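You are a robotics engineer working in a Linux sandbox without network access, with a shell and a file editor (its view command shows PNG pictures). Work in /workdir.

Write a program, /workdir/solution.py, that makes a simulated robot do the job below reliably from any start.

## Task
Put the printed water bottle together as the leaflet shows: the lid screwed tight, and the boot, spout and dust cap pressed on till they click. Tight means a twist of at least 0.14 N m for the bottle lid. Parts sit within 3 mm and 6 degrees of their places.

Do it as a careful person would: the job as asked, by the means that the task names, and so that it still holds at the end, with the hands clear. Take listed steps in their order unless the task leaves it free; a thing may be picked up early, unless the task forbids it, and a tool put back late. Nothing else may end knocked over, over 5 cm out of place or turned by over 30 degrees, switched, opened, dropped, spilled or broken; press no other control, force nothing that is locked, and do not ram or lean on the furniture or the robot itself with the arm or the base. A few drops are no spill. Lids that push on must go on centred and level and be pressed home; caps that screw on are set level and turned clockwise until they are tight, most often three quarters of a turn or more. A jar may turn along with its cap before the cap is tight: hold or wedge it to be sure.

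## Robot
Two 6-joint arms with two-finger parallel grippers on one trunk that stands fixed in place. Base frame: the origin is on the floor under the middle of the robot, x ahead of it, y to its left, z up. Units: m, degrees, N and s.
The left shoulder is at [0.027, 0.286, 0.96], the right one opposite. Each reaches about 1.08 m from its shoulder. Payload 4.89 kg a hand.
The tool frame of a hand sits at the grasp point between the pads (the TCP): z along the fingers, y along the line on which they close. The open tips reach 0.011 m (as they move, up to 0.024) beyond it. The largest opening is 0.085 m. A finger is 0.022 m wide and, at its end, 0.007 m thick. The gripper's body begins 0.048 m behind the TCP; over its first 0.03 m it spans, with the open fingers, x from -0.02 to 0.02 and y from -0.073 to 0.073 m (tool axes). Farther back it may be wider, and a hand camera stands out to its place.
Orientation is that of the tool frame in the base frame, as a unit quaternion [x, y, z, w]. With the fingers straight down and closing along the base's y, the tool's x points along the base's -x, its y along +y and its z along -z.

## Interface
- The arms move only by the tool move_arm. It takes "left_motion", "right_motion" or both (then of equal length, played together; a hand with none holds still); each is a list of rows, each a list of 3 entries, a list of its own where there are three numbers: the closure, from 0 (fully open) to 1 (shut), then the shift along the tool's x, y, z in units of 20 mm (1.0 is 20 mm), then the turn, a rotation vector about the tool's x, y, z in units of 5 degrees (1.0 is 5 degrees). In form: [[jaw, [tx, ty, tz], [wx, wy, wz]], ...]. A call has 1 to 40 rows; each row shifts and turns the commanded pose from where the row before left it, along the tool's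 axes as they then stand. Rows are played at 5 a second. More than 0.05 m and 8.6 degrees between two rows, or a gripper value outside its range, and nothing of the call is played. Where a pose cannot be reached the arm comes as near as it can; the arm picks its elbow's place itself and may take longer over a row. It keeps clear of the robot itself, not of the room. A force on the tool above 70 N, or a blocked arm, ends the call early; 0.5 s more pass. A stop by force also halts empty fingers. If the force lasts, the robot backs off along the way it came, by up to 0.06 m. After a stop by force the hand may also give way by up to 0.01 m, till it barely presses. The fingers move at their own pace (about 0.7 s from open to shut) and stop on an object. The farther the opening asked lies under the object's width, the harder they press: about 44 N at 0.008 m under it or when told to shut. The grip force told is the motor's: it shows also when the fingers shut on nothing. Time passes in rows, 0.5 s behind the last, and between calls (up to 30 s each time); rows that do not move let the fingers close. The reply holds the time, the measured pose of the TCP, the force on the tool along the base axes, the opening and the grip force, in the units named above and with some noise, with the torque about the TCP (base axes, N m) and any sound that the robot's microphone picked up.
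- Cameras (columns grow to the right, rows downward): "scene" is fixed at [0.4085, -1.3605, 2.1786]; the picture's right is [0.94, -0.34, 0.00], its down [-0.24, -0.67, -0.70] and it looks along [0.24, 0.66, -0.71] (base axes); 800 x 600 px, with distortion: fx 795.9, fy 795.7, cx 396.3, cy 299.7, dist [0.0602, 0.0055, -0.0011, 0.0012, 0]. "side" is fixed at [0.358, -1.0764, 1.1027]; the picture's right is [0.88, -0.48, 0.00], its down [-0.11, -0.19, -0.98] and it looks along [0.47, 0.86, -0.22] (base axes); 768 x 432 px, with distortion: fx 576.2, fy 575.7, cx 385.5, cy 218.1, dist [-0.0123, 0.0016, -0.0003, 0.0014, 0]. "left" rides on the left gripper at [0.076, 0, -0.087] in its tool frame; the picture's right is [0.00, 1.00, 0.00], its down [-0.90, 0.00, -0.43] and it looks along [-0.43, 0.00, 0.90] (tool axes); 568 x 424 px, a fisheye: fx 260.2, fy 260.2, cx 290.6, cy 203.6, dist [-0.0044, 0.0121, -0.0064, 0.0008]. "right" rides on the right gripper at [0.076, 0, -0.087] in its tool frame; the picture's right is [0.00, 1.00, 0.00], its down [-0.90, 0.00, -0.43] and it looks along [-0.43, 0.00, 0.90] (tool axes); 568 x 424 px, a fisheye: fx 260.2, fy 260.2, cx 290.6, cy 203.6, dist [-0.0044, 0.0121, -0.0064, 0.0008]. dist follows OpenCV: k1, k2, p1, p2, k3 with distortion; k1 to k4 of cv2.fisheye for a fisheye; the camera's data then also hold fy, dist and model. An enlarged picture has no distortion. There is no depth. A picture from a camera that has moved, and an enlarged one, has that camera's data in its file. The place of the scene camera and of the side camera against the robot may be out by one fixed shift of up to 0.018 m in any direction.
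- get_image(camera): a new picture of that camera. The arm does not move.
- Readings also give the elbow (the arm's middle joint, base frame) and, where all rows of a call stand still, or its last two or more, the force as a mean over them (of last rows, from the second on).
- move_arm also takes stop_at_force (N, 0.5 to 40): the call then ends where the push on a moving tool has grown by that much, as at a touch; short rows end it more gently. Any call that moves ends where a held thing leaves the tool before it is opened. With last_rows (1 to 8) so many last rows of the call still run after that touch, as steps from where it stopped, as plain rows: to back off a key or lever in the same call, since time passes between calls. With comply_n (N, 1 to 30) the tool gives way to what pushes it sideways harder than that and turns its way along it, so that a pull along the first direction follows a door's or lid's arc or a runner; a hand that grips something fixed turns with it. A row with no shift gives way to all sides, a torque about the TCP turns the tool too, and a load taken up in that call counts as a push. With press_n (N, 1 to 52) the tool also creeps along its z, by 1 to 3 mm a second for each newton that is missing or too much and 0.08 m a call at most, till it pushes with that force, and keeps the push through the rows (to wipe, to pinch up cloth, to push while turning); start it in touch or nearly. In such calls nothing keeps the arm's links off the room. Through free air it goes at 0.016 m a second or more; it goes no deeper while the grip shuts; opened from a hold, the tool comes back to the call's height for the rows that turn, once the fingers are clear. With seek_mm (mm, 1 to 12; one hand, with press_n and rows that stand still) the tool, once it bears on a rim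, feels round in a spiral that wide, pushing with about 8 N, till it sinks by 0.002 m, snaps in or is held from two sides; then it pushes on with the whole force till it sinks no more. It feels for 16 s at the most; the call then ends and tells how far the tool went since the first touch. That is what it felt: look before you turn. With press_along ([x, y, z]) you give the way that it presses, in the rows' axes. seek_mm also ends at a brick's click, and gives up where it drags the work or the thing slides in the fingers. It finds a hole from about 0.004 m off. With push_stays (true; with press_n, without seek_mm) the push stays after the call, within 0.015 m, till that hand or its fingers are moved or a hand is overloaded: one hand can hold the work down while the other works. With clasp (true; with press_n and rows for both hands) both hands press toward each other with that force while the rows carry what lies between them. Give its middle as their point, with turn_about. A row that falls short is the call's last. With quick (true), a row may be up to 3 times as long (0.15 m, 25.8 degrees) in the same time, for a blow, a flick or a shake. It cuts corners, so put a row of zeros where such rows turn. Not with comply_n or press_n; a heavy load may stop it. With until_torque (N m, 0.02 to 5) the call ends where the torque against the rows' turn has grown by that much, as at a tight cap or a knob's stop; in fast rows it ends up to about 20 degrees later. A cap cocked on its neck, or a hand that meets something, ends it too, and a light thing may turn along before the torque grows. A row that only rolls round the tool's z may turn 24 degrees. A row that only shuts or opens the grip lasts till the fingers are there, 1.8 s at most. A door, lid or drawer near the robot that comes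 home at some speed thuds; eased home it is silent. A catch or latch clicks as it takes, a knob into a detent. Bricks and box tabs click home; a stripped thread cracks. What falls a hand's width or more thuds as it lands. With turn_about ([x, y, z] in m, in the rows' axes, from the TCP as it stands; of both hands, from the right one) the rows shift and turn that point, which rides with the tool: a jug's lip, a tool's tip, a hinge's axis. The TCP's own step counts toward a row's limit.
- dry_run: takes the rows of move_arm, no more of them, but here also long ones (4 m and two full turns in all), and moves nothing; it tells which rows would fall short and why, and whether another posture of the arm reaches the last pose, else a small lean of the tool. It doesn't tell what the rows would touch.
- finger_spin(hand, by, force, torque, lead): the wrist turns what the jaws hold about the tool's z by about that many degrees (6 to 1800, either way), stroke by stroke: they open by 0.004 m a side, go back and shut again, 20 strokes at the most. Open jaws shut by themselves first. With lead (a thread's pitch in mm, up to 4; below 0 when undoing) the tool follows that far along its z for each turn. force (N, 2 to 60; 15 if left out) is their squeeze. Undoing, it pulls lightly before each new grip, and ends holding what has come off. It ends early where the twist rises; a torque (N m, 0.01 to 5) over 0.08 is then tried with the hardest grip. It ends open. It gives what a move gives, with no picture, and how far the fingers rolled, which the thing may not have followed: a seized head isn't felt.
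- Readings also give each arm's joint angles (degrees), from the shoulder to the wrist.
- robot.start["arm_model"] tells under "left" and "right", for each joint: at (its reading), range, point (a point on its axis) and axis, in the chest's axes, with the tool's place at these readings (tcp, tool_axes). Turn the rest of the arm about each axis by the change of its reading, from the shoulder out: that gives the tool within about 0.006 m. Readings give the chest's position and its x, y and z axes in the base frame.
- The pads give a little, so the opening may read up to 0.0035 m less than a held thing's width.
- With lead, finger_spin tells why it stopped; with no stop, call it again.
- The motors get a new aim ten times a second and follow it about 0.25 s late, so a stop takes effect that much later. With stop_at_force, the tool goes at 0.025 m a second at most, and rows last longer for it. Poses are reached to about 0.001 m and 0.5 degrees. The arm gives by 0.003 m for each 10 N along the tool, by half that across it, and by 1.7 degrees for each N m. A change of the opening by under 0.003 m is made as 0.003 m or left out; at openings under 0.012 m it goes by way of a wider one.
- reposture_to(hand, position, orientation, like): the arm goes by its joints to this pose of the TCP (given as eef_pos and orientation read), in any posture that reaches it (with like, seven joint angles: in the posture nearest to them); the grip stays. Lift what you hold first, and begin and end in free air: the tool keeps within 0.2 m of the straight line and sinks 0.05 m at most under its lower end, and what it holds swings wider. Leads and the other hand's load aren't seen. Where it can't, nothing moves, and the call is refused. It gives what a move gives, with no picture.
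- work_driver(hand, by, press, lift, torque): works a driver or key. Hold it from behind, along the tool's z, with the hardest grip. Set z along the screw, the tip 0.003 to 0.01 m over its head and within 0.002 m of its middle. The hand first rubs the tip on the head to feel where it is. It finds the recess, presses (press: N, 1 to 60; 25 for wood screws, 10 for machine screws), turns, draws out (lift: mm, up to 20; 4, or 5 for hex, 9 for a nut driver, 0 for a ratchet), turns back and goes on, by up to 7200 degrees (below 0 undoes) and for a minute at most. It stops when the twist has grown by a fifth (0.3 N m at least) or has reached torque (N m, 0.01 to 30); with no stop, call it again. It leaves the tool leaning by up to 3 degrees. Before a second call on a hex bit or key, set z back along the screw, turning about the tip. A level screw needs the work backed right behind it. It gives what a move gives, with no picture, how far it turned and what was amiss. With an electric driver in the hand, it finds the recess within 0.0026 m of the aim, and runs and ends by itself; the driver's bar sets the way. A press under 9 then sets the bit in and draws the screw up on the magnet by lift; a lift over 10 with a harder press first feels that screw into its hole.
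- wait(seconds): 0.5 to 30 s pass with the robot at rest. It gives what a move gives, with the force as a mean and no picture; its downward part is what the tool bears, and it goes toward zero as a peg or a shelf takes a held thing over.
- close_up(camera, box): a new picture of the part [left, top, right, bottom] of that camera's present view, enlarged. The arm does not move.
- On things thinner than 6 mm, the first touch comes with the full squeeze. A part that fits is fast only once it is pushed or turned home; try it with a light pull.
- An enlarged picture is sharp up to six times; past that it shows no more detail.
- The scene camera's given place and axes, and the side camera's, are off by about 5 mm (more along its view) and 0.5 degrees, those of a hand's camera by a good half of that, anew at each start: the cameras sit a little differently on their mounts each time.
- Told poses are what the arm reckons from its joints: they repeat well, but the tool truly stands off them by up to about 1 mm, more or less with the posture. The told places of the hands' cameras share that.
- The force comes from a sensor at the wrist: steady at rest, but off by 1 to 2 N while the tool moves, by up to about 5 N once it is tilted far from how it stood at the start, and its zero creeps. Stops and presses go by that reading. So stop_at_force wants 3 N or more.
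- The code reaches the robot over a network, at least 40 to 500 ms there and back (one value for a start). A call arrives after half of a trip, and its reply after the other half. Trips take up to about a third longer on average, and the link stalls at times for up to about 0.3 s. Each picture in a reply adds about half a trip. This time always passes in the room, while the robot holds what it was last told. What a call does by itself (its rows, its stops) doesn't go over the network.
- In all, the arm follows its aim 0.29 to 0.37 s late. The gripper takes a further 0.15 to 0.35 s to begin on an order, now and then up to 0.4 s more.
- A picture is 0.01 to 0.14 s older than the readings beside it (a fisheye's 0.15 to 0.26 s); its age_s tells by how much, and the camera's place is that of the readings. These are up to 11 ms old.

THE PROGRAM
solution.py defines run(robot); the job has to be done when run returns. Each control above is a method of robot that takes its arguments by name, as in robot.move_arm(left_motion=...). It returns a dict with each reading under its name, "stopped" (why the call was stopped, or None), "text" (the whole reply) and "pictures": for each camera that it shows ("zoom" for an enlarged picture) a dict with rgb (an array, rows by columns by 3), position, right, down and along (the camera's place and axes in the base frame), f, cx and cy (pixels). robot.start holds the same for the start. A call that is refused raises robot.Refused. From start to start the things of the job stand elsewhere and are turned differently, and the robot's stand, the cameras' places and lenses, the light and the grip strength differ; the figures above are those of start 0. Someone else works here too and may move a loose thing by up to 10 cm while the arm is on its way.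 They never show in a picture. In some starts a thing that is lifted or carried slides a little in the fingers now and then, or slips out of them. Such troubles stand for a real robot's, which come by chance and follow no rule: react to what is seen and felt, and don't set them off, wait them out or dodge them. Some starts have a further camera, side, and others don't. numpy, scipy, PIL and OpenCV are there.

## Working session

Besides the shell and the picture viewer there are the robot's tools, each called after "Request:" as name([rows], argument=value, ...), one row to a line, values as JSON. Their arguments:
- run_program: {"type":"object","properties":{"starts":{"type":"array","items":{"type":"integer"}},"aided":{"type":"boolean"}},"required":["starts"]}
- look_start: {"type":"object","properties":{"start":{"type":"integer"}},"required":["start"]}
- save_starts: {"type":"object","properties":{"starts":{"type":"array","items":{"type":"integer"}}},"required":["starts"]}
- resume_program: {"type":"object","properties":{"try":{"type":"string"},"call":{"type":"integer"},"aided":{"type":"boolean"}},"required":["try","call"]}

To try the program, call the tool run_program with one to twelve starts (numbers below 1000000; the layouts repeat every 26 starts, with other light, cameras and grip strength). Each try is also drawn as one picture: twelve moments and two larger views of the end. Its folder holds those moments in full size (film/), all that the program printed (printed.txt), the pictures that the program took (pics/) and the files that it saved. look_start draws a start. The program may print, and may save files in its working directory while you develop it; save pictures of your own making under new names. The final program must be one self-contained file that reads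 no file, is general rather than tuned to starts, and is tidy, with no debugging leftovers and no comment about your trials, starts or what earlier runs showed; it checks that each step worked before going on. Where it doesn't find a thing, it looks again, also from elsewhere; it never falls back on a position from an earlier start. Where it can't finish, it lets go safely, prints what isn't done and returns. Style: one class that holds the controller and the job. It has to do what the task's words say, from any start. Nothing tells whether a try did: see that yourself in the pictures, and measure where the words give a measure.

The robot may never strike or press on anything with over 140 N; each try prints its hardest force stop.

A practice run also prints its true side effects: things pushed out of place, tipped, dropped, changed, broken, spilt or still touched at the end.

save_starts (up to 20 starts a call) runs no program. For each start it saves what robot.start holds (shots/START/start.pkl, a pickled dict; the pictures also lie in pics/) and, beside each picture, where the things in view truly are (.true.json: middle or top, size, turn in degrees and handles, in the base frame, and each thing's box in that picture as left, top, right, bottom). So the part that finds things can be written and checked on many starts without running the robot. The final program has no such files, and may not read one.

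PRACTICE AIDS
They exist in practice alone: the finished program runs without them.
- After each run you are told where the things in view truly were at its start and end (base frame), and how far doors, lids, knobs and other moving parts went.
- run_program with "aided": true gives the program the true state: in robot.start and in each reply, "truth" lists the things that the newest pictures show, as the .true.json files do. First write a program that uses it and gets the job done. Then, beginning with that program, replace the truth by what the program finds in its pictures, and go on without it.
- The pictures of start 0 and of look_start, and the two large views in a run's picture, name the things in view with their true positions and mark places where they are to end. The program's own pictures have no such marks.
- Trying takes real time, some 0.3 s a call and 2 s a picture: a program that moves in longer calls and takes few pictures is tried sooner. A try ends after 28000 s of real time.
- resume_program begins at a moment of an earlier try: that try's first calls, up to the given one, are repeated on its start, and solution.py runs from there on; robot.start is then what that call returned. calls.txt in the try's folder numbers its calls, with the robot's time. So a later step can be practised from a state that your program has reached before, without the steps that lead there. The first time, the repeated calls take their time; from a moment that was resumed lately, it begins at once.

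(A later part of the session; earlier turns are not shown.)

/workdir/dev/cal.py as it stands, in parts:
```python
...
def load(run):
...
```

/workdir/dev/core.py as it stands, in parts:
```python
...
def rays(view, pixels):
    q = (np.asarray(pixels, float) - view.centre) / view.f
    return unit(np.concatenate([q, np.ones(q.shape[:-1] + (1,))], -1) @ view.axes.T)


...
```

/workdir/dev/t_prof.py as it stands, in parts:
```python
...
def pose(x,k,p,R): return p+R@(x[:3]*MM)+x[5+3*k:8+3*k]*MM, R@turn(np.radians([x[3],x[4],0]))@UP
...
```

View /workdir/m1.png

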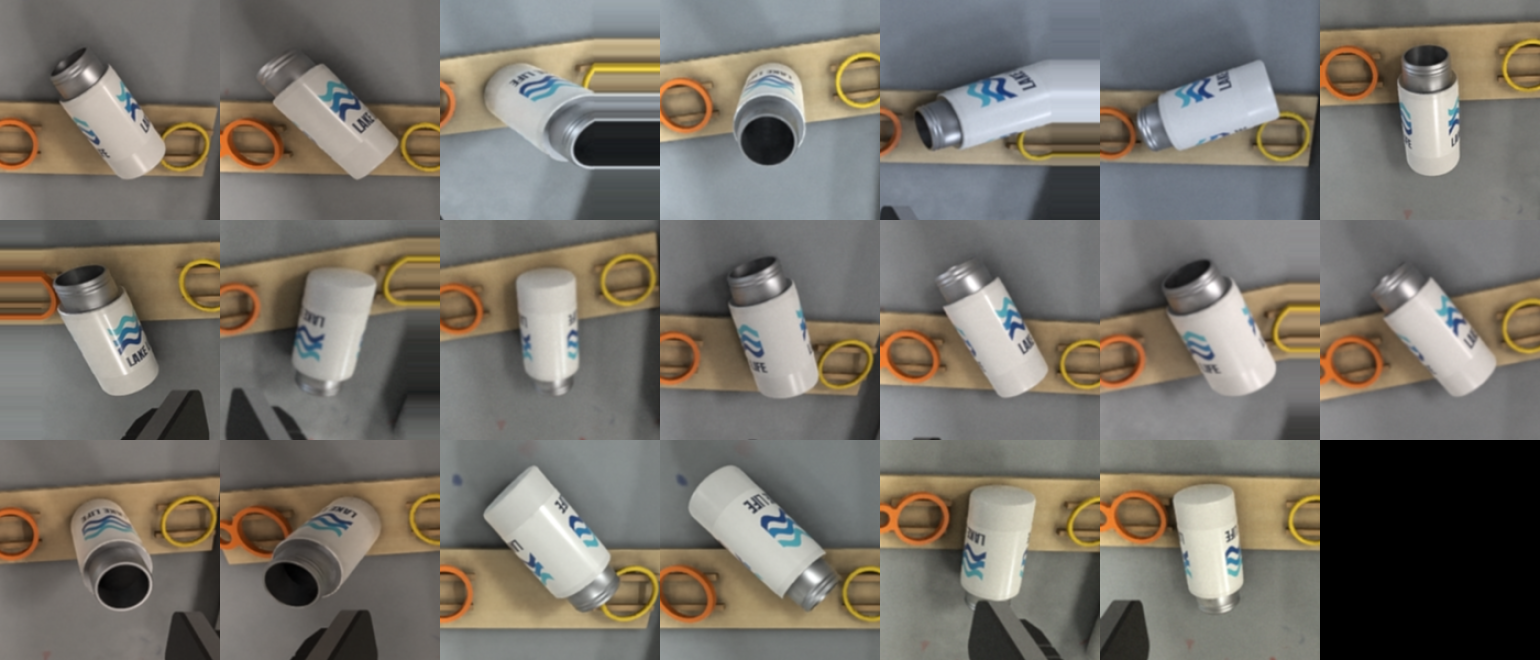

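```bash
mkdir -p /workdir/src; cd /workdir; cat > src/a_geometry.py <<'EOF'
"""Puts the printed water bottle together, in the order of its leaflet.

Every part is a body of revolution. The hand cameras find it by its colour and measure it by
fitting its outline. A part is gripped upright (after being stood up, if need be), measured in
the hand, brought over its seat, lowered by touch and then pressed or screwed home.
"""
from types import SimpleNamespace as Rec

import cv2
import numpy as np
from scipy.spatial.transform import Rotation

MM = 0.001
UP = np.array([0.0, 0.0, 1.0])


# ---------------------------------------------------------------- geometry

def unit(v):
    v = np.asarray(v, float)
    return v / np.maximum(np.linalg.norm(v, axis=-1, keepdims=True), 1e-12)


def length(v):
    return np.linalg.norm(v, axis=-1)


def flat(v):
    return v * np.array([1.0, 1.0, 0.0])


def ramp(x, zero, one):
    return np.clip((x - zero) / (one - zero), 0, 1)


def turn(vector):
    """The matrix of a rotation vector in radians."""
    return cv2.Rodrigues(np.asarray(vector, float))[0]


def turn_vector(matrix):
    return Rotation.from_matrix(matrix).as_rotvec()


def heading(degrees):
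    radians = np.radians(degrees)
    return np.stack([np.cos(radians), np.sin(radians), 0 * radians], -1)


def frame(z, x=None):
    """Axes with the given z, and with x as near to the given one as can be."""
    z = unit(z)
    if x is None:
        x = np.eye(3)[np.argmin(np.abs(z))]
    x = unit(x - z * (x @ z))
    return np.column_stack([x, np.cross(z, x), z])


def angle(a, b):
    return np.degrees(np.arccos(np.clip(unit(a) @ unit(b), -1, 1)))


def angle_about(axis, a, b):
    """The turn about the axis, in radians, that takes a to b."""
    return np.arctan2(axis @ np.cross(a, b), a @ b - (axis @ a) * (axis @ b))
EOF
cat > src/b_parts.py <<'EOF'


# ---------------------------------------------------------------- the parts

def shape(name, colour, *corners):
    """A body of revolution, from the corners (radius, height in mm) of its section."""
    section = np.array(corners + corners[:1]) * MM
    radius, height = section.max(0)
    return Rec(name=name, colour=colour, section=section, radius=radius, height=height)


BOOT = shape("boot", "teal", (0, 0), (29.9, 0), (31.44, 2.2), (31.44, 18.7), (30.8, 19.8), (29.4, 19.8),
             (28.3, 17.5), (28.3, 3.8), (0, 3.8))
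BOTTLE = shape("bottle", "white", (0, 0), (26.1, 0), (28.16, 3.7), (28.4, 98), (27.1, 99.7), (22.3, 99.7),
               (22.3, 120), (21.3, 123.75), (19.56, 123.75), (19.56, 10), (0, 10))
LOOP = shape("carry loop", "orange", (23.3, 0), (27.6, 0), (27.6, 8.06), (23.3, 8.06))
RING = shape("sealing ring", "yellow", (24, 0), (26.2, 0), (27.04, 1), (27.04, 4.2), (26.2, 5.2), (24, 5.2),
             (23.1, 4.2), (23.1, 1))
LID = shape("lid", "teal", (23.1, 0), (27.35, 0), (27.38, 15.2), (26.47, 16.2), (21, 16.2), (21, 19.2),
            (20, 20.2), (9, 20.2), (9, 26.2), (8, 27.2), (5.5, 27.2), (4.4, 26.2), (4.4, 13.15), (23.1, 13.15))
STRAW = shape("straw", "green", (2.5, 0), (3.6, 0), (3.6, 118), (6.95, 118), (6.95, 121), (3.55, 121),
              (3.55, 135), (2.5, 135))
SPOUT = shape("spout", "orange", (9.5, 0), (13.45, 0), (13.41, 13.24), (8, 17.1), (7.2, 29.1), (5.5, 31.15),
              (1.95, 31.15), (1.95, 24), (9.5, 12))
CAP = shape("dust cap", "blue", (0, 0), (23.9, 0), (23.9, 34.6), (22.2, 40.4), (17.3, 43.5), (0, 43.5))
PARTS = (BOOT, BOTTLE, LOOP, RING, LID, STRAW, SPOUT, CAP)

# How much a pixel has each colour, from the logs of green/red and blue/green against the table's.
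COLOURS = {
    "teal": lambda a, b: ramp(a, 0.35, 0.75) * ramp(b, -0.5, -0.25) * ramp(b, 0.5, 0.3),
    "orange": lambda a, b: ramp(a, -0.3, -0.55) * ramp(b, -0.3, -0.6),
    "yellow": lambda a, b: ramp(b, -0.6, -1.0) * ramp(a, -0.5, -0.35) * ramp(a, 0.3, 0.1),
    "green": lambda a, b: ramp(a, 0.2, 0.5) * ramp(b, -0.2, -0.45),
    "blue": lambda a, b: ramp(a, 0.05, 0.2) * ramp(a, 0.7, 0.5) * ramp(b, -0.2, -0.05) * ramp(b - a, 0.1, 0),
    "print": lambda a, b: ramp(a, 0.2, 0.4) * ramp(b, 0.15, 0.35),
    "wood": lambda a, b: ramp(a, -0.03, -0.1) * ramp(a, -0.6, -0.45) * ramp(b, -0.1, -0.2),
}
EOF
cat > src/c_sight.py <<'EOF'


# ---------------------------------------------------------------- seeing

def project(view, points):
    q = (points - view.eye) @ view.axes
    return q[..., :2] / np.maximum(q[..., 2:], MM) * view.f + view.centre


def on_plane(view, pixel, z):
    """Where the ray through a pixel meets the level plane at height z."""
    ray = view.axes @ np.append((pixel - view.centre) / view.f, 1)
    return view.eye + ray * (z - view.eye[2]) / min(ray[2], -0.05)


def pick(image, pixels, outside=0):
    """The image's values at the nearest pixels."""
    columns, rows = np.moveaxis(np.round(pixels).astype(int), -1, 0)
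    inside = (columns >= 0) & (rows >= 0) & (columns < image.shape[1]) & (rows < image.shape[0])
    return np.where(inside, image[rows * inside, columns * inside], outside)


def colour_map(view, colour):
    if colour not in view.maps:
        red, green, blue = np.moveaxis(view.logs, 2, 0)
        if colour == "white":
            view.maps[colour] = np.maximum(3 * np.clip(blue, -0.5, 1), 1.5 * colour_map(view, "print"))
        else:
            view.maps[colour] = COLOURS[colour](green - red, blue - green).astype(np.float32)
    return view.maps[colour]


def cast(section, eye, rays):
    """The distance along each ray to a body of revolution, all in the body's own frame."""
    (r0, z0), (r1, z1) = section[:-1].T, section[1:].T
    z1 = np.where(np.abs(z1 - z0) < 1e-6, z0 + 1e-6, z1)
    slope = (r1 - r0) / (z1 - z0)
    rise = rays[:, 2:]
    radius, growth = r0 + slope * (eye[2] - z0), slope * rise
    a = (rays[:, :2] ** 2).sum(1, keepdims=True) - growth ** 2
    b = rays[:, :2] @ eye[:2, None] - radius * growth
    c = eye[:2] @ eye[:2] - radius ** 2
    with np.errstate(invalid="ignore", divide="ignore"):
        root = np.sqrt(b * b - a * c)
        far = np.stack([(-b - root) / a, (-b + root) / a])
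        share = (eye[2] + far * rise - z0) / (z1 - z0)
        return np.where((far > 0) & (share >= 0) & (share <= 1), far, np.inf).min((0, 2))


def outline(part, base, axis, view, gap):
    """Points, a gap apart, on the edges that the view shows of a part whose bottom is at base.

    With each comes the direction across the edge, and whether it lies on the silhouette.
    """
    axes, section = frame(axis), part.section
    eye = (view.eye - base) @ axes
    steps = np.diff(section, axis=0)
    normals = unit(steps[:, ::-1] * [1, -1])
    away, bearing = max(np.hypot(*eye[:2]), 1e-6), np.arctan2(eye[1], eye[0])
    found = []
    for corner, step, before, after in zip(section, steps, np.roll(normals, 1, 0), normals):
        radius, z = corner
        if radius > 0:
            phi = np.linspace(0, 2 * np.pi, int(2 * np.pi * radius / gap) + 4, endpoint=False)
            sight = np.column_stack([away * np.cos(phi - bearing) - radius, np.full(len(phi), eye[2] - z)])
            facing = (sight @ before > 0).astype(int) + (sight @ after > 0)
            convex = before[0] * after[1] > before[1] * after[0]
            found += [(p, *corner, *(before + after), 0, 0, 1)
                      for p in phi[((facing == 1) & convex) | ((facing == 2) & (before @ after < 0.6))]]
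        if after[0] > 0.05:
            cosine = (radius - after[1] / after[0] * (eye[2] - z)) / away
            count = int(length(step) / gap + 0.5) * (abs(cosine) < 1)
            found += [(bearing + side * np.arccos(cosine), *(corner + step * (i + 0.5) / count), *after, *step, 0)
                      for i in range(count) for side in (-1, 1)]
    found = np.array(found)
    radial = heading(np.degrees(found[:, 0]))
    points, out, along = (radial * found[:, [i]] + UP * found[:, [i + 1]] for i in (1, 3, 5))
    sight = points + 0.05 * MM * unit(out) - eye
    across = unit(np.cross(along + np.cross(UP, radial) * found[:, [7]], sight))
    across *= np.where((across * out).sum(1, keepdims=True) < 0, -1, 1)
    seen = cast(section, eye, unit(sight)) > length(sight) - 0.3 * MM
    points, across = points[seen], across[seen]
    rim = np.isinf(cast(section, eye, unit(points + 0.25 * MM * across - eye)))
    return Rec(points=base + points @ axes.T, across=across @ axes.T, rim=rim, height=points[:, 2])


def match(part, base, axis, view, reach, gap, above=-1):
    """Looks for the edge in the picture that belongs to each point of a part's outline.

    Gives the points, the directions across their edges, how far off the edges lie that way
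    (within reach, in m), and how clear they are, from 0 to 1.
    """
    line = outline(part, base, axis, view, gap)
    pixels = project(view, line.points)
    keep = pick(view.open, pixels, False) & (line.height > above)
    points, across, rim, pixels = line.points[keep], line.across[keep], line.rim[keep], pixels[keep]
    if not len(points):
        return Rec(points=points, across=across, rim=rim, off=np.zeros(0), clear=np.zeros(0))
    pixel = length(base + axis * part.height / 2 - view.eye) / view.f
    step = max(pixel, reach / 24)
    count = max(2, int(reach / step + 0.5))
    stride = (project(view, points + step * across) - pixels)[:, None]
    places = pixels[:, None] + np.arange(-count - 4, count + 5)[:, None] * stride
    aside = unit(stride[..., ::-1] * [1, -1]) * np.clip(gap / pixel / 3, 1, 4)
    places = np.concatenate([places - aside, places, places + aside]).astype(np.float32)

    def strips(image):
        values = cv2.remap(image, places[..., 0], places[..., 1], cv2.INTER_LINEAR, borderMode=cv2.BORDER_REPLICATE)
        return values.reshape(3, len(points), places.shape[1], -1).mean(0)

    light, tone = strips(view.image), strips(colour_map(view, part.colour))[..., 0]
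    slope = length(light[:, 5:-3] - light[:, 3:-5]) / (length(light[:, 4:-4]) + 30)
    drop = np.clip((tone[:, :-8] + tone[:, 2:-6] - tone[:, 6:-2] - tone[:, 8:]) / 1.2, 0, 1)
    by_colour = rim & ((line.height[keep] < 0.1) | (part is not BOTTLE))
    clear = ramp(slope, 0.015, 0.07) * np.where(by_colour[:, None], drop, 1)
    left, middle, right = slope[:, :-2], slope[:, 1:-1], slope[:, 2:]
    spots = np.arange(1 - count, count) + np.clip((left - right) / np.minimum(2 * (left + right) - 4 * middle, -1e-6), -0.5, 0.5)
    clear = clear[:, 1:-1] * ((middle >= left) & (middle >= right))
    best = np.arange(len(points)), np.argmax(clear * (1 + middle) * np.exp(-(spots / count) ** 2), 1)
    return Rec(points=points, across=across, rim=rim, off=spots[best] * step, clear=clear[best])


def solve(rows, offs, weights, stiffness, drift, scale):
    """The robust least-squares step for rows @ step = offs, on springs that have drifted so far."""
    step = np.zeros(len(stiffness))
    for soft in (4 * scale, 2 * scale, scale, scale):
        weighed = rows.T * weights / (1 + ((rows @ step - offs) / soft) ** 2) ** 2
        step = np.linalg.solve(weighed @ rows + np.diag(stiffness), weighed @ offs - stiffness * drift)
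    return step


def fit(part, base, axis, views, reaches, gap=2 * MM, give=(0.02, 0.02, 0.02, 30), above=-1):
    """Moves a part till its outline lies on the edges in the views.

    The reaches (mm) are those of the successive searches. Springs hold the part near the pose given:
    give is how far it may be expected to move along x, y and z (m) and to tilt (degrees).
    """
    axes, first = frame(axis), base + axis * part.height / 2
    middle, drift = first, np.zeros(5)
    spread = np.array([*give[:3], np.radians(give[3]), np.radians(give[3])])
    for reach in np.array(reaches) * MM:
        found = [match(part, middle - axis * part.height / 2, axis, view, reach, gap, above) for view in views]
        points, across, rim, off, clear = (np.concatenate([getattr(f, key) for f in found])
                                           for key in ("points", "across", "rim", "off", "clear"))
        rows = np.column_stack([across, np.cross(points - middle, across) @ axes[:, :2]])
        weights = clear * np.where(rim, 1, 0.05 if reach > 2.5 * MM else 0.5)
        drift = drift + solve(rows, off, weights, (0.4 * reach / spread) ** 2, drift, reach / 4)
        middle, axis = first + drift[:3], turn(axes[:, :2] @ drift[3:]) @ axes[:, 2]
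    hit = clear * (np.abs(off) < 0.5 * reach)
    return Rec(part=part, base=middle - axis * part.height / 2, axis=axis, middle=middle,
               share=hit[rim].sum() / (rim.sum() + 5), score=((hit - 0.45) * np.where(rim, 1, 0.5)).sum() * gap)


def blobs(view, colour, z):
    """The patches of a colour in a view: their middles and areas on the level plane at height z."""
    mask = ((colour_map(view, colour) > 0.5) & view.open).astype(np.uint8)
    _, _, stats, middles = cv2.connectedComponentsWithStats(cv2.morphologyEx(mask, cv2.MORPH_CLOSE, np.ones((3, 3))))
    return [(middle, stat[4] * (length(on_plane(view, middle, z) - view.eye) / view.f) ** 2)
            for stat, middle in zip(stats[1:], middles[1:])]


def half_height(part, axis):
    """About how high the middle of a part lies above what it rests on."""
    return abs(axis[2]) * part.height / 2 + np.hypot(*axis[:2]) * part.radius


def identify(part, view, pixel, views, table):
    """The pose of a part that best explains the patch at this pixel of a view."""
    lying = 16 if part.height > 0.1 else 8
    axes = [UP, *heading(np.arange(lying) * 360 / lying)]
    if part in (BOOT, LID, SPOUT, CAP):
        axes += [-UP, *unit(UP + 0.4 * heading(np.arange(4) * 90))]
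    tries = []
    for axis in axes:
        middle = on_plane(view, pixel, table + 0.006 + half_height(part, axis))
        size = max(part.radius, part.height / 3) / MM
        tries.append(fit(part, middle - axis * part.height / 2, axis, views, (0.7 * size, 0.5 * size, 6, 3), 5 * MM,
                         give=(0.05, 0.05, 0.01, 25)))
    tries.sort(key=lambda pose: -pose.score)
    tries = [fit(part, pose.base, pose.axis, views, (5, 3, 2, 2)) for pose in tries[:4]]
    return max(tries, key=lambda pose: pose.score)
EOF
cat > dev/lib.py <<'EOF'
import numpy as np, pickle, glob, time, os, sys
np.set_printoptions(suppress=True,linewidth=200,precision=4)
for f in sorted(glob.glob('/workdir/src/[a-c]_*.py')): exec(compile(open(f).read(),f,'exec'))
def mkview(shot,white=None,fix=np.zeros(6)):
    axes=frame(shot['along'],np.array(shot['right']))
    image=cv2.GaussianBlur(shot['rgb'].astype(np.float32),(0,0),0.9)
    if white is None: white=np.median(image.reshape(-1,3),0)
    op=np.zeros(image.shape[:2],bool); op[3:-3,3:-3]=True
    return Rec(eye=np.array(shot['position'])+axes@fix[:3],axes=axes@turn(fix[3:]),f=shot['f'],centre=np.array([shot['cx'],shot['cy']]),image=image,logs=np.log(image/white+0.04),maps={},open=op,white=white)
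def overlay(view,poses,c=None,half=60,size=240):
    if c is None: x0=y0=0; im=view.image; k=size/im.shape[1]
    else:
        p=project(view,c); x0,y0=p-half; im=cv2.getRectSubPix(view.image,(2*half+1,2*half+1),(float(p[0]),float(p[1]))); k=size/(2*half+1)
    im=cv2.resize(np.clip(im*1.15,0,255).astype(np.uint8),None,fx=k,fy=k,interpolation=cv2.INTER_CUBIC if k>1 else cv2.INTER_AREA)
    for q in poses:
        o=outline(q.part,q.base,q.axis,view,3*MM)
        for p,r in zip(project(view,o.points),o.rim):
            if np.abs(p).max()<1e4: cv2.circle(im,tuple(int(x) for x in ((p-[x0,y0]+.5)*k-.5)*8),8,(255,0,0) if r else (255,255,0),-1,cv2.LINE_AA,3)
    return im
def sheet(ims,cols,name='/workdir/m1.png'):
    from PIL import Image
    h=max(i.shape[0] for i in ims); w=max(i.shape[1] for i in ims); rows=(len(ims)+cols-1)//cols
    W=np.zeros((h*rows,w*cols,3),np.uint8)
    for k,i in enumerate(ims): W[h*(k//cols):h*(k//cols)+i.shape[0],w*(k%cols):w*(k%cols)+i.shape[1]]=i
    Image.fromarray(W).save(name)
NAMES=dict(zip(['boot','bottle','carry loop','sealing ring','lid','straw','spout','dust cap'],['bottle boot','printed bottle','carry loop','sealing ring','bottle lid','drinking straw','drinking spout','dust cap']))
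def survey(s):
    V=pickle.load(open(f'/workdir/runs/014_start{s}/views.pkl','rb')); white={}; out=[]; T={}
    for v in V:
        w=mkview(v['shot'],white.get(v['hand'])); white.setdefault(v['hand'],w.white); w.hand=v['hand']; out.append(w)
        T.update({t['name']:t for t in v['truth']})
    return out,T
EOF
cat > dev/t_mask.py <<'EOF'
from lib import *
ims=[]
pal=dict(wood=(90,60,30),teal=(0,160,160),orange=(255,120,0),yellow=(255,255,0),green=(0,255,0),blue=(150,200,255),print=(255,0,255))
for s in (1,2,3,9,33,38):
    V,T=survey(s)
    for v in (V[1],V[3],V[4]):
        im=np.zeros((568,568,3),np.float32)
        for c,p in pal.items():
            m=colour_map(v,c)[...,None]; im=im*(1-m)+m*np.array(p)
        ims.append(im[300:540,30:550].astype(np.uint8))
sheet(ims,3)
EOF
cd dev; python3 t_mask.py
```

```text
(no output)
```

View /workdir/m1.png

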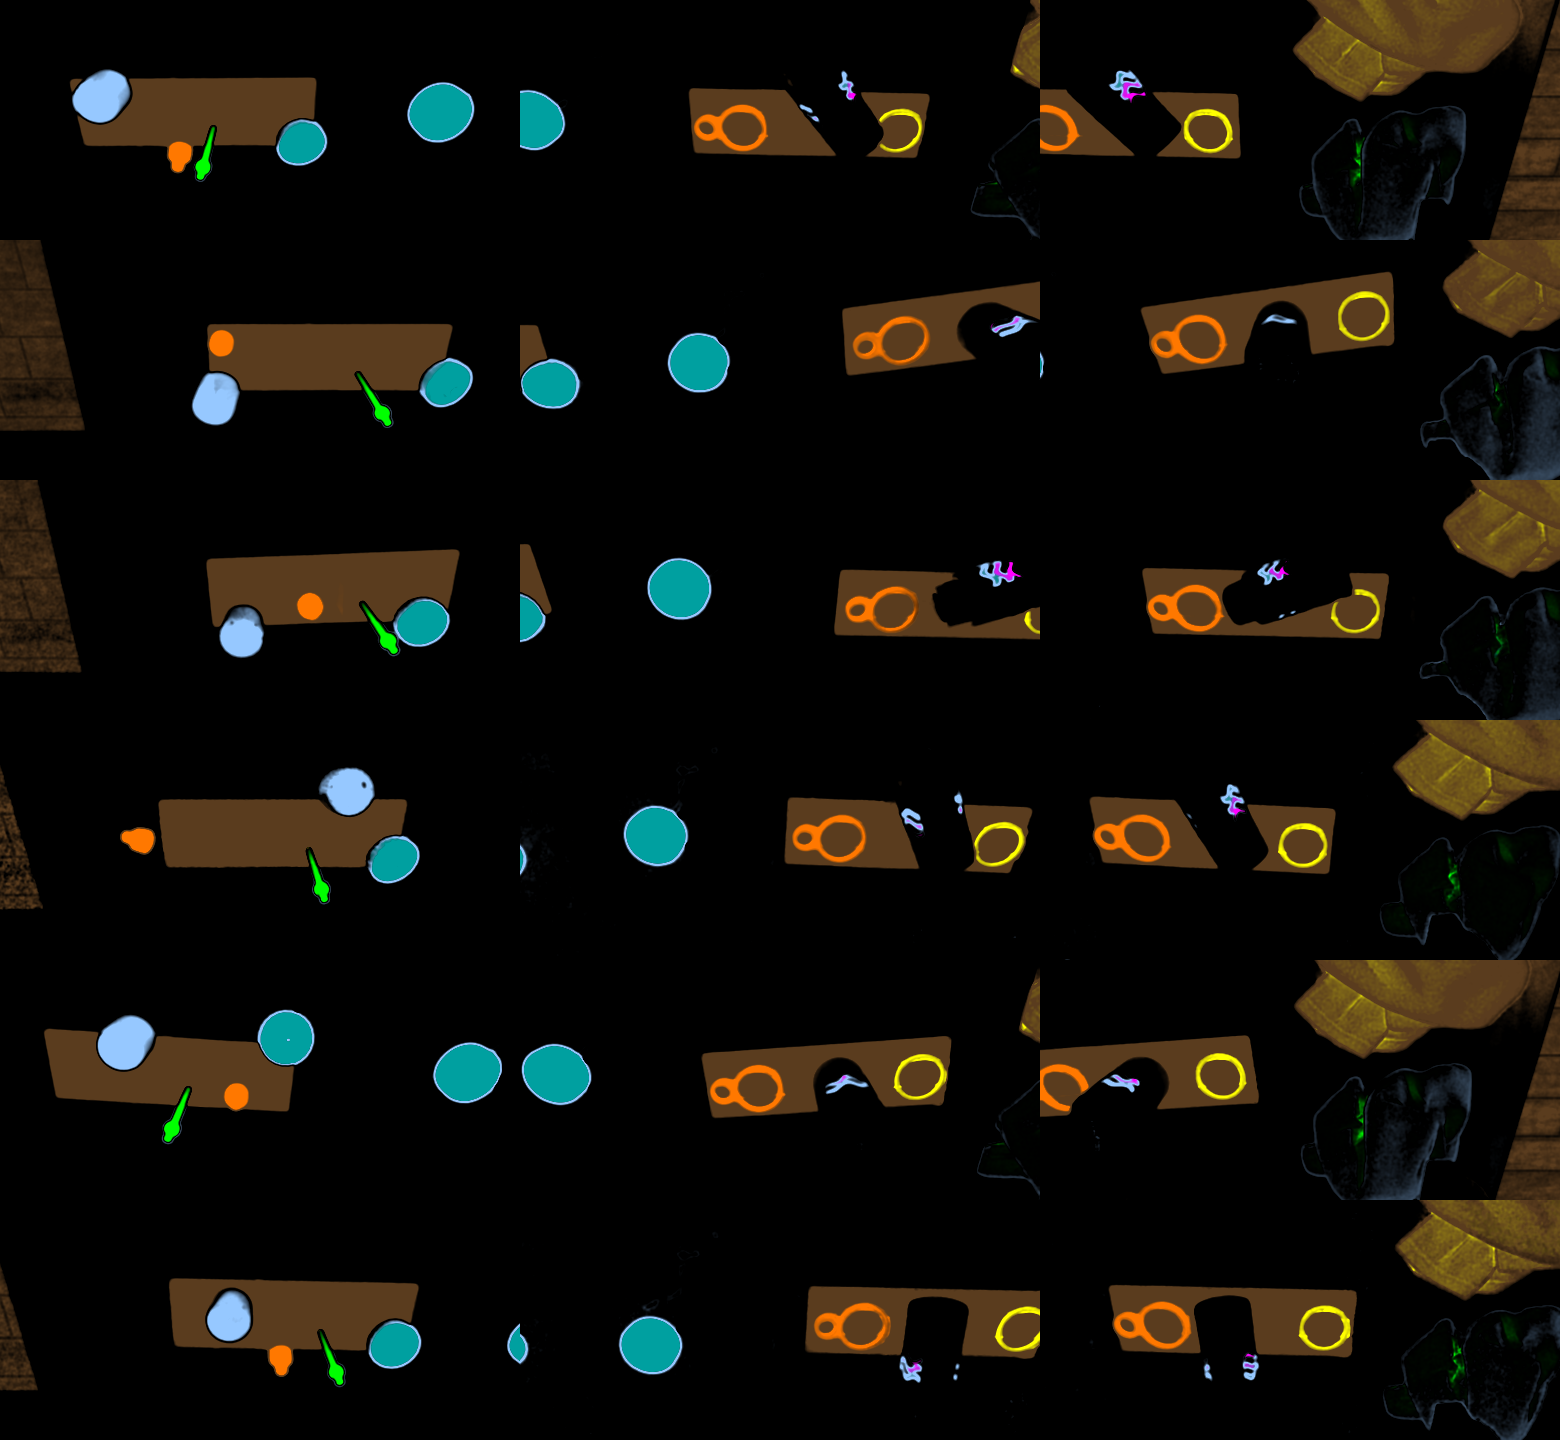

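```bash
cd /workdir; python3 - <<'EOF'
import re
s=open('src/b_parts.py').read()
s=s.replace('"print": lambda a, b: ramp(a, 0.2, 0.4) * ramp(b, 0.15, 0.35),','"print": lambda a, b: ramp(a, 0.15, 0.3) * ramp(b, -0.02, 0.08),')
s=s.replace('def shape(name, colour, *corners):\n    """A body of revolution, from the corners (radius, height in mm) of its section."""','def shape(name, colour, patch, *corners):\n    """A body of revolution, from the corners (radius, height in mm) of its section.\n\n    patch is about how much of its colour shows, in square mm.\n    """')
s=s.replace('colour=colour, section','colour=colour, patch=patch * MM ** 2, section')
for n,c,a in (('boot','teal',3400),('bottle','white',150),('carry loop','orange',1200),('sealing ring','yellow',700),('lid','teal',2800),('straw','green',600),('spout','orange',700),('dust cap','blue',2200)):
    s=s.replace(f'"{n}", "{c}", ',f'"{n}", "{c}", {a}, ')
open('src/b_parts.py','w').write(s)
s=open('src/c_sight.py').read()
s=s[:s.index('def blobs')]+'''def half_height(part, axis):
    """About how high the middle of a part lies above what it rests on."""
    return abs(axis[2]) * part.height / 2 + np.hypot(*axis[:2]) * part.radius


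def patches(part, views, table):
    """Patches of a part's colour and of about its size, the likeliest first, as (view, pixel, place)."""
    found, slack = [], np.log(8 if part is BOTTLE else 3.5)
    for view in views:
        mask = (colour_map(view, "print" if part is BOTTLE else part.colour) > 0.5) & view.open
        mask = cv2.morphologyEx(mask.astype(np.uint8), cv2.MORPH_CLOSE, np.ones((5, 5)))
        _, _, stats, pixels = cv2.connectedComponentsWithStats(mask)
        for area, pixel in zip(stats[1:, cv2.CC_STAT_AREA], pixels[1:]):
            place = on_plane(view, pixel, table + 0.008 + part.height / 2)
            misfit = abs(np.log(area * (length(place - view.eye) / view.f) ** 2 / part.patch))
            if misfit < slack:
                found.append((misfit + angle(place - view.eye, -UP) / 40, view, pixel, place))
    return [entry[1:] for entry in sorted(found, key=lambda entry: entry[0])]


def identify(part, view, pixel, views, table):
    """The pose of a part that best explains the patch at this pixel of a view."""
    lying = 16 if part.height > 0.1 else 8
    axes = [UP, *heading(np.arange(lying) * 360 / lying)]
    if part in (BOOT, LID, SPOUT, CAP):
        axes += [-UP, *unit(UP + 0.4 * heading(np.arange(4) * 90))]
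    size, tries = max(part.radius, part.height / 3) / MM, []
    for axis in axes:
        middle = on_plane(view, pixel, table + 0.006 + half_height(part, axis))
        tries.append(fit(part, middle - axis * part.height / 2, axis, views, (0.7 * size, 0.5 * size, 8, 5, 3), 5 * MM,
                         give=(0.05, 0.05, 0.01, 25)))
    tries.sort(key=lambda pose: -pose.score)
    return max((fit(part, pose.base, pose.axis, views, (5, 3, 2, 2)) for pose in tries[:4]), key=lambda pose: pose.score)
'''
open('src/c_sight.py','w').write(s)
EOF
cat > dev/t_find.py <<'EOF'
from lib import *
ims=[]
S=[int(x) for x in sys.argv[1].split(',')]; P=[p for p in PARTS if len(sys.argv)<3 or p.name.split()[-1] in sys.argv[2]]
for s in S:
    V,T=survey(s)
    for part in P:
        t0=time.time(); done=[]; res=[]
        for view,pixel,place in patches(part,V,.74):
            if not(.6<place[0]<1.02) or any(length(flat(place-d))<.035 for d in done) or len(done)>=5: continue
            done.append(place)
            vs=sorted([v for v in V if v.hand==view.hand and pick(v.open,project(v,place),False)],key=lambda v:length(v.eye-place))[:2]
            q=identify(part,view,pixel,vs,.74); q.view=vs[0]; q.n=len(vs); res.append(q)
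        res.sort(key=lambda q:-q.share)
        t=T[NAMES[part.name]]; c=np.array(t['centre'])
        if part is LOOP: c=c-heading(t['yaw'])*.0135
        good=[q for q in res if length(q.middle-c)<.012]; bad=[q for q in res if length(q.middle-c)>=.012]
        q=good[0] if good else (res[0] if res else None)
        print(s,'%-13s'%part.name,'%.1fs'%(time.time()-t0),len(res),'OK ' if good else 'BAD',q and ((q.middle-c)/MM).round(1),q and 'tilt %.0f/%d share %.2f score %.3f n%d'%(angle(q.axis,UP),t['tilt'],q.share,q.score,q.n),'| others',['%.2f'%b.share for b in bad])
        if q: ims.append(overlay(q.view,[q],c,70 if part.height>.1 else 40,190))
sheet(ims,8)
EOF
cd dev; python3 t_find.py 1,2,3,9,33
```

```text
1 boot          0.6s 2 OK  [-3.7  0.1 -4.2] tilt 6/0 share 0.68 score 0.162 n2 | others ['0.45']
1 bottle        1.5s 4 OK  [ 5.  -2.6 -4.3] tilt 91/90 share 0.74 score 0.317 n2 | others ['0.28', '0.23']
1 carry loop    0.4s 2 OK  [ 4.5 -3.8 -3.3] tilt 0/0 share 0.69 score 0.191 n2 | others ['0.20']
1 sealing ring  0.2s 2 OK  [ 4.9 -3.1 -3.7] tilt 1/0 share 0.70 score 0.176 n2 | others ['0.45']
1 lid           0.6s 2 OK  [-2.2  1.5 -3.3] tilt 18/14 share 0.73 score 0.121 n2 | others ['0.55']
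1 straw         0.4s 1 OK  [-4.3  2.1 -3.3] tilt 0/0 share 0.43 score -0.009 n2 | others []
1 spout         0.4s 2 OK  [-3.8  2.2 -3.8] tilt 22/24 share 0.95 score 0.157 n2 | others ['0.23']
1 dust cap      0.5s 3 OK  [-2.5  1.8 -3. ] tilt 6/0 share 0.64 score 0.097 n2 | others ['0.15', '0.15']
2 boot          0.3s 2 OK  [ 4.2 -0.9 -6.5] tilt 177/0 share 0.77 score 0.121 n1 | others ['0.42']
2 bottle        1.3s 3 OK  [ 1.9  0.3 -5.2] tilt 1/0 share 0.34 score -0.068 n2 | others ['0.20', '0.16']
2 carry loop    0.4s 2 OK  [ 1.9 -0.1 -1.3] tilt 1/0 share 0.71 score 0.229 n2 | others ['0.21']
2 sealing ring  0.1s 1 OK  [ 2.9  1.1 -4.2] tilt 1/0 share 0.86 score 0.146 n1 | others []
2 lid           0.5s 2 OK  [ 4.3  2.  -2.5] tilt 12/12 share 0.75 score 0.140 n2 | others ['0.85']
2 straw         0.3s 1 OK  [ 3.1  2.5 -1.7] tilt 1/0 share 0.47 score 0.026 n2 | others []
2 spout         0.4s 2 OK  [ 3.4  1.9 -1.5] tilt 0/0 share 0.90 score 0.129 n2 | others ['0.23']
2 dust cap      0.3s 2 OK  [ 3.8  1.6 -1.9] tilt 11/13 share 0.87 score 0.207 n2 | others ['0.31']
3 boot          0.4s 2 OK  [ 0.3 -3.6 -4. ] tilt 6/0 share 0.76 score 0.119 n1 | others ['0.38']
3 bottle        1.2s 3 OK  [-1.4 -1.8  1.9] tilt 92/90 share 0.71 score 0.271 n2 | others ['0.15', '0.14']
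3 carry loop    0.4s 2 OK  [-0.8 -2.4  1.6] tilt 2/0 share 0.69 score 0.206 n2 | others ['0.22']
3 sealing ring  0.2s 1 OK  [-1.4 -2.1  3. ] tilt 3/0 share 0.51 score 0.039 n2 | others []
3 lid           0.5s 2 OK  [-1.8 -3.5 -0.7] tilt 55/0 share 0.63 score 0.044 n2 | others ['0.87']
3 straw         0.7s 2 OK  [ 1.2 -1.7  2.9] tilt 0/0 share 0.51 score 0.048 n2 | others []
3 spout         0.4s 2 OK  [ 2.1 -2.1  2.7] tilt 2/0 share 0.89 score 0.155 n2 | others ['0.25']
3 dust cap      0.4s 2 OK  [ 3.8 -2.3  2.5] tilt 5/0 share 0.61 score 0.082 n2 | others ['0.10']
9 boot          0.5s 2 BAD [  2.9   2.5 -11.7] tilt 173/0 share 0.74 score 0.104 n1 | others ['0.74', '0.43']
9 bottle        2.1s 5 OK  [-1.4  1.8 -2.5] tilt 91/90 share 0.70 score 0.322 n2 | others ['0.26', '0.18', '0.15']
9 carry loop    0.4s 2 OK  [-1.   1.6 -2. ] tilt 1/0 share 0.62 score 0.138 n2 | others ['0.31']
9 sealing ring  0.2s 2 OK  [-0.5  1.9 -0.8] tilt 2/0 share 0.71 score 0.184 n2 | others ['0.30']
9 lid           0.5s 2 BAD [-48.9 175.9  30.9] tilt 42/14 share 0.75 score 0.077 n1 | others ['0.75', '0.72']
9 straw         0.3s 1 OK  [-2.8  0.5  2. ] tilt 0/0 share 0.48 score 0.031 n2 | others []
9 spout         0.4s 2 OK  [-2.7  0.5  1.8] tilt 111/110 share 0.94 score 0.175 n2 | others ['0.24']
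9 dust cap      0.2s 1 OK  [-1.9 -0.6 -0.1] tilt 14/13 share 0.66 score 0.107 n2 | others []
33 boot          0.6s 2 OK  [-3.2 -3.2 -1. ] tilt 6/0 share 0.69 score 0.172 n2 | others ['0.48']
33 bottle        0.9s 2 OK  [-1.  -2.2 -2.6] tilt 0/0 share 0.45 score -0.007 n2 | others ['0.22']
33 carry loop    0.4s 2 OK  [-0.8 -2.2 -0.1] tilt 1/0 share 0.49 score 0.051 n2 | others ['0.23']
33 sealing ring  0.3s 2 OK  [-2.  -0.6  2.9] tilt 2/0 share 0.74 score 0.199 n2 | others ['0.50']
33 lid           0.6s 2 OK  [-4.  -4.   2.3] tilt 11/11 share 0.82 score 0.205 n2 | others ['0.52']
33 straw         0.7s 2 OK  [-4.7 -2.8  2.9] tilt 0/0 share 0.47 score 0.025 n2 | others []
33 spout         0.4s 2 OK  [-3.9 -3.9  3. ] tilt 1/0 share 0.74 score 0.105 n2 | others ['0.22']
33 dust cap      0.3s 2 OK  [-4.  -3.5  4.1] tilt 1/0 share 0.65 score 0.099 n2 | others ['0.11']
```

View /workdir/m1.png

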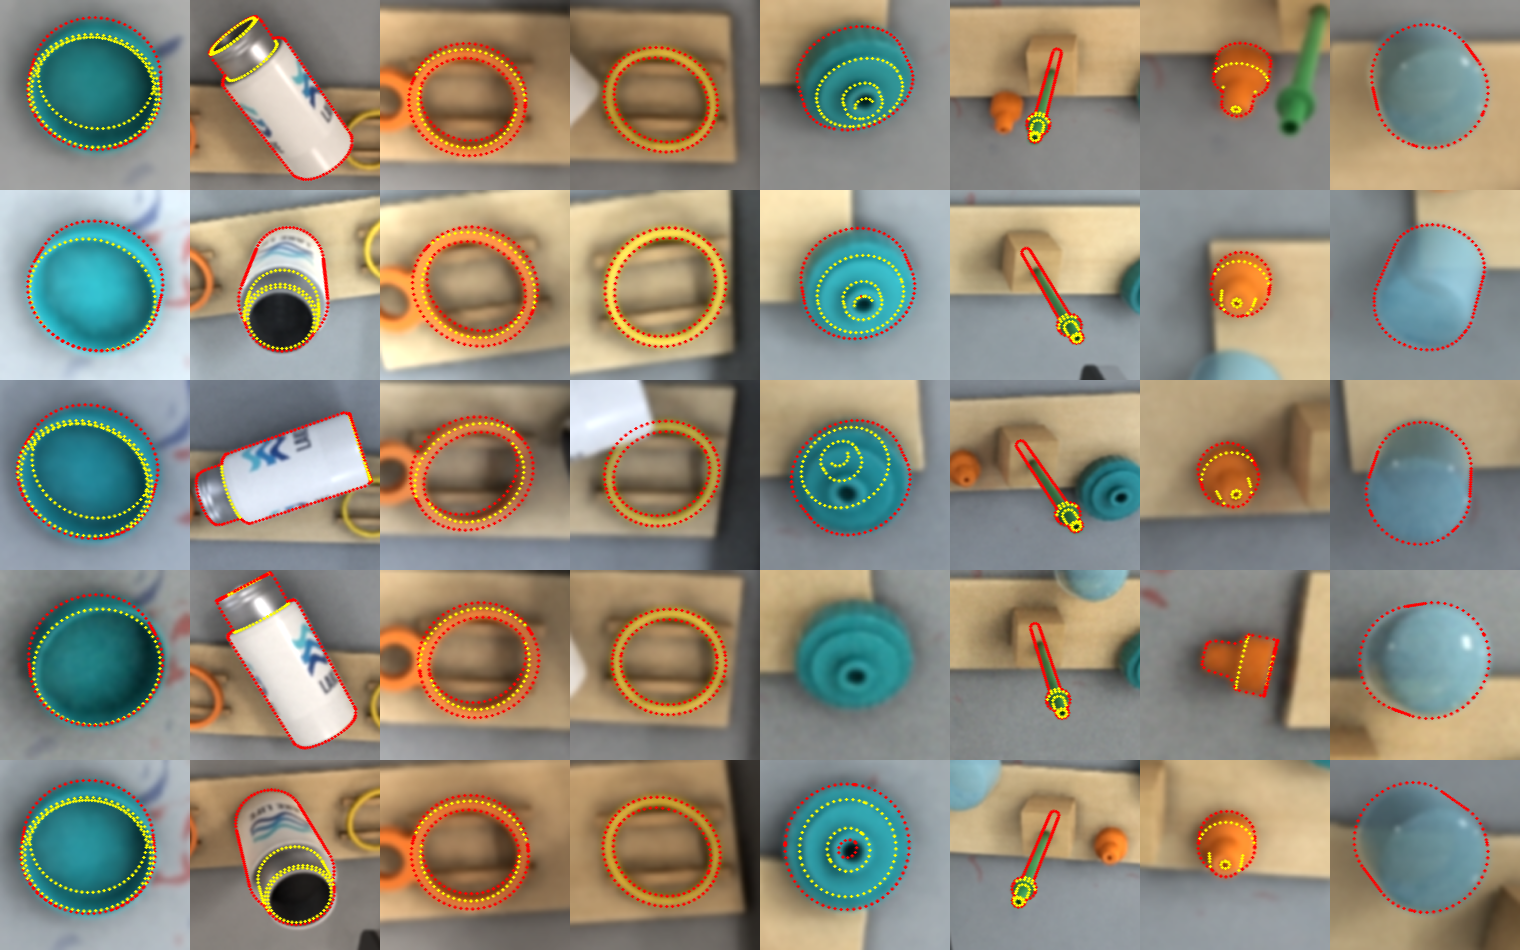

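```bash
cd /workdir; python3 - <<'EOF'
import pickle,numpy as np
s=pickle.load(open('shots/0/start.pkl','rb')); print(s.keys()); print({k:{a:b for a,b in v.items() if a!='rgb'} for k,v in s['pictures'].items() if k in('left',)}); print(s['arm_model']['left'])
import glob
print([sorted(pickle.load(open(f,'rb'))['pictures']) for f in sorted(glob.glob('shots/*/start.pkl'))][:26])
print([np.round(pickle.load(open(f'shots/{i}/start.pkl','rb'))['left_eef_pos']+pickle.load(open(f'shots/{i}/start.pkl','rb'))['right_eef_pos'],2).tolist() for i in range(13)])
EOF
python3 -c "
from PIL import Image
import glob
im=Image.open('/workdir/start0/pics/000_side.png'); print(im.size); im.crop((0,0,420,330)).resize((1260,990),Image.LANCZOS).save('/workdir/m1.png')"
```

```text
dict_keys(['stopped', 'text', 'clock', 'left_eef_pos', 'left_orientation', 'left_contact_force', 'left_ft_torque', 'left_width', 'left_grip_force', 'left_joint angles', 'left_elbow', 'right_eef_pos', 'right_orientation', 'right_contact_force', 'right_ft_torque', 'right_width', 'right_grip_force', 'right_joint angles', 'right_elbow', 'chest position', 'chest axes', 'pictures', 'arm_model'])
{'left': {'position': array([0.4603, 0.1651, 1.1046]), 'right': array([-1.0e-04,  1.0e+00, -1.5e-03]), 'down': array([9.031e-01, 8.000e-04, 4.296e-01]), 'along': array([ 0.4296, -0.0013, -0.9031]), 'f': 260.2, 'cx': 290.6, 'cy': 203.6, 'fy': 260.2, 'dist': array([-0.0044,  0.0121, -0.0064,  0.0008]), 'model': 'fisheye', 'age_s': 0.219}}
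{'at': [13.74, 6.76, 0.0, 101.38, 108.14, 89.99, 13.74], 'range': [[-170.0, 170.0], [-95.0, 112.0], [0.0, 0.0], [2.0, 164.0], [-66.0, 273.0], [-170.0, 170.0], [-175.0, 175.0]], 'point': [[0.06, 0.42, 0.0], [0.0272, 0.2859, 0.0], [0.0272, 0.2859, 0.0], [0.1069, 0.4013, 0.4221], [0.4688, 0.3128, 0.3], [0.4386, 0.1895, 0.3], [0.5358, 0.1657, 0.2001]], 'axis': [[0.0, 0.0, -1.0], [0.2375, 0.9714, 0.0], [0.0, 0.0, 0.0], [0.2375, 0.9714, 0.0], [-0.2375, -0.9714, 0.0], [0.9714, -0.2375, 0.0001], [-0.0001, 0.0002, 1.0]], 'slides': [False, False, False, False, False, False, False], 'tcp': [0.5358, 0.1657, 0.058], 'tool_axes': [[-1.0, 0.0, -0.0001], [0.0, 1.0, -0.0002], [0.0001, -0.0002, -1.0]]}
[['left', 'right', 'scene', 'side'], ['left', 'right', 'scene', 'side'], ['left', 'right', 'scene', 'side'], ['left', 'right', 'scene', 'side'], ['left', 'right', 'scene', 'side'], ['left', 'right', 'scene', 'side'], ['left', 'right', 'scene', 'side'], ['left', 'right', 'scene', 'side'], ['left', 'right', 'scene', 'side'], ['left', 'right', 'scene', 'side'], ['left', 'right', 'scene', 'side'], ['left', 'right', 'scene', 'side'], ['left', 'right', 'scene', 'side'], ['left', 'right', 'scene', 'side'], ['left', 'right', 'scene', 'side'], ['left', 'right', 'scene', 'side'], ['left', 'right', 'scene', 'side'], ['left', 'right', 'scene', 'side'], ['left', 'right', 'scene', 'side'], ['left', 'right', 'scene', 'side'], ['left', 'right', 'scene', 'side'], ['left', 'right', 'scene', 'side'], ['left', 'right', 'scene', 'side'], ['left', 'right', 'scene', 'side'], ['left', 'right', 'scene', 'side'], ['left', 'right', 'scene', 'side']]
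[[0.54, 0.17, 1.02, 0.4, -0.61, 1.02], [0.54, 0.13, 1.09, 0.69, -0.29, 1.02], [0.71, 0.3, 1.02, 0.59, -0.15, 1.08], [0.54, 0.35, 1.01, 0.43, -0.58, 0.98], [0.66, 0.27, 1.06, 0.63, -0.33, 1.0], [0.6, 0.3, 1.09, 0.66, -0.21, 1.04], [0.65, 0.15, 1.0, 0.55, -0.39, 0.99], [0.65, 0.3, 1.08, 0.38, -0.63, 1.08], [0.51, 0.31, 1.05, 0.57, -0.25, 1.07], [0.59, 0.3, 1.08, 0.59, -0.23, 1.01], [0.57, 0.28, 1.01, 0.42, -0.62, 0.99], [0.64, 0.37, 0.99, 0.56, -0.24, 1.01], [0.66, 0.27, 1.04, 0.65, -0.22, 1.03]]
(768, 432)
```

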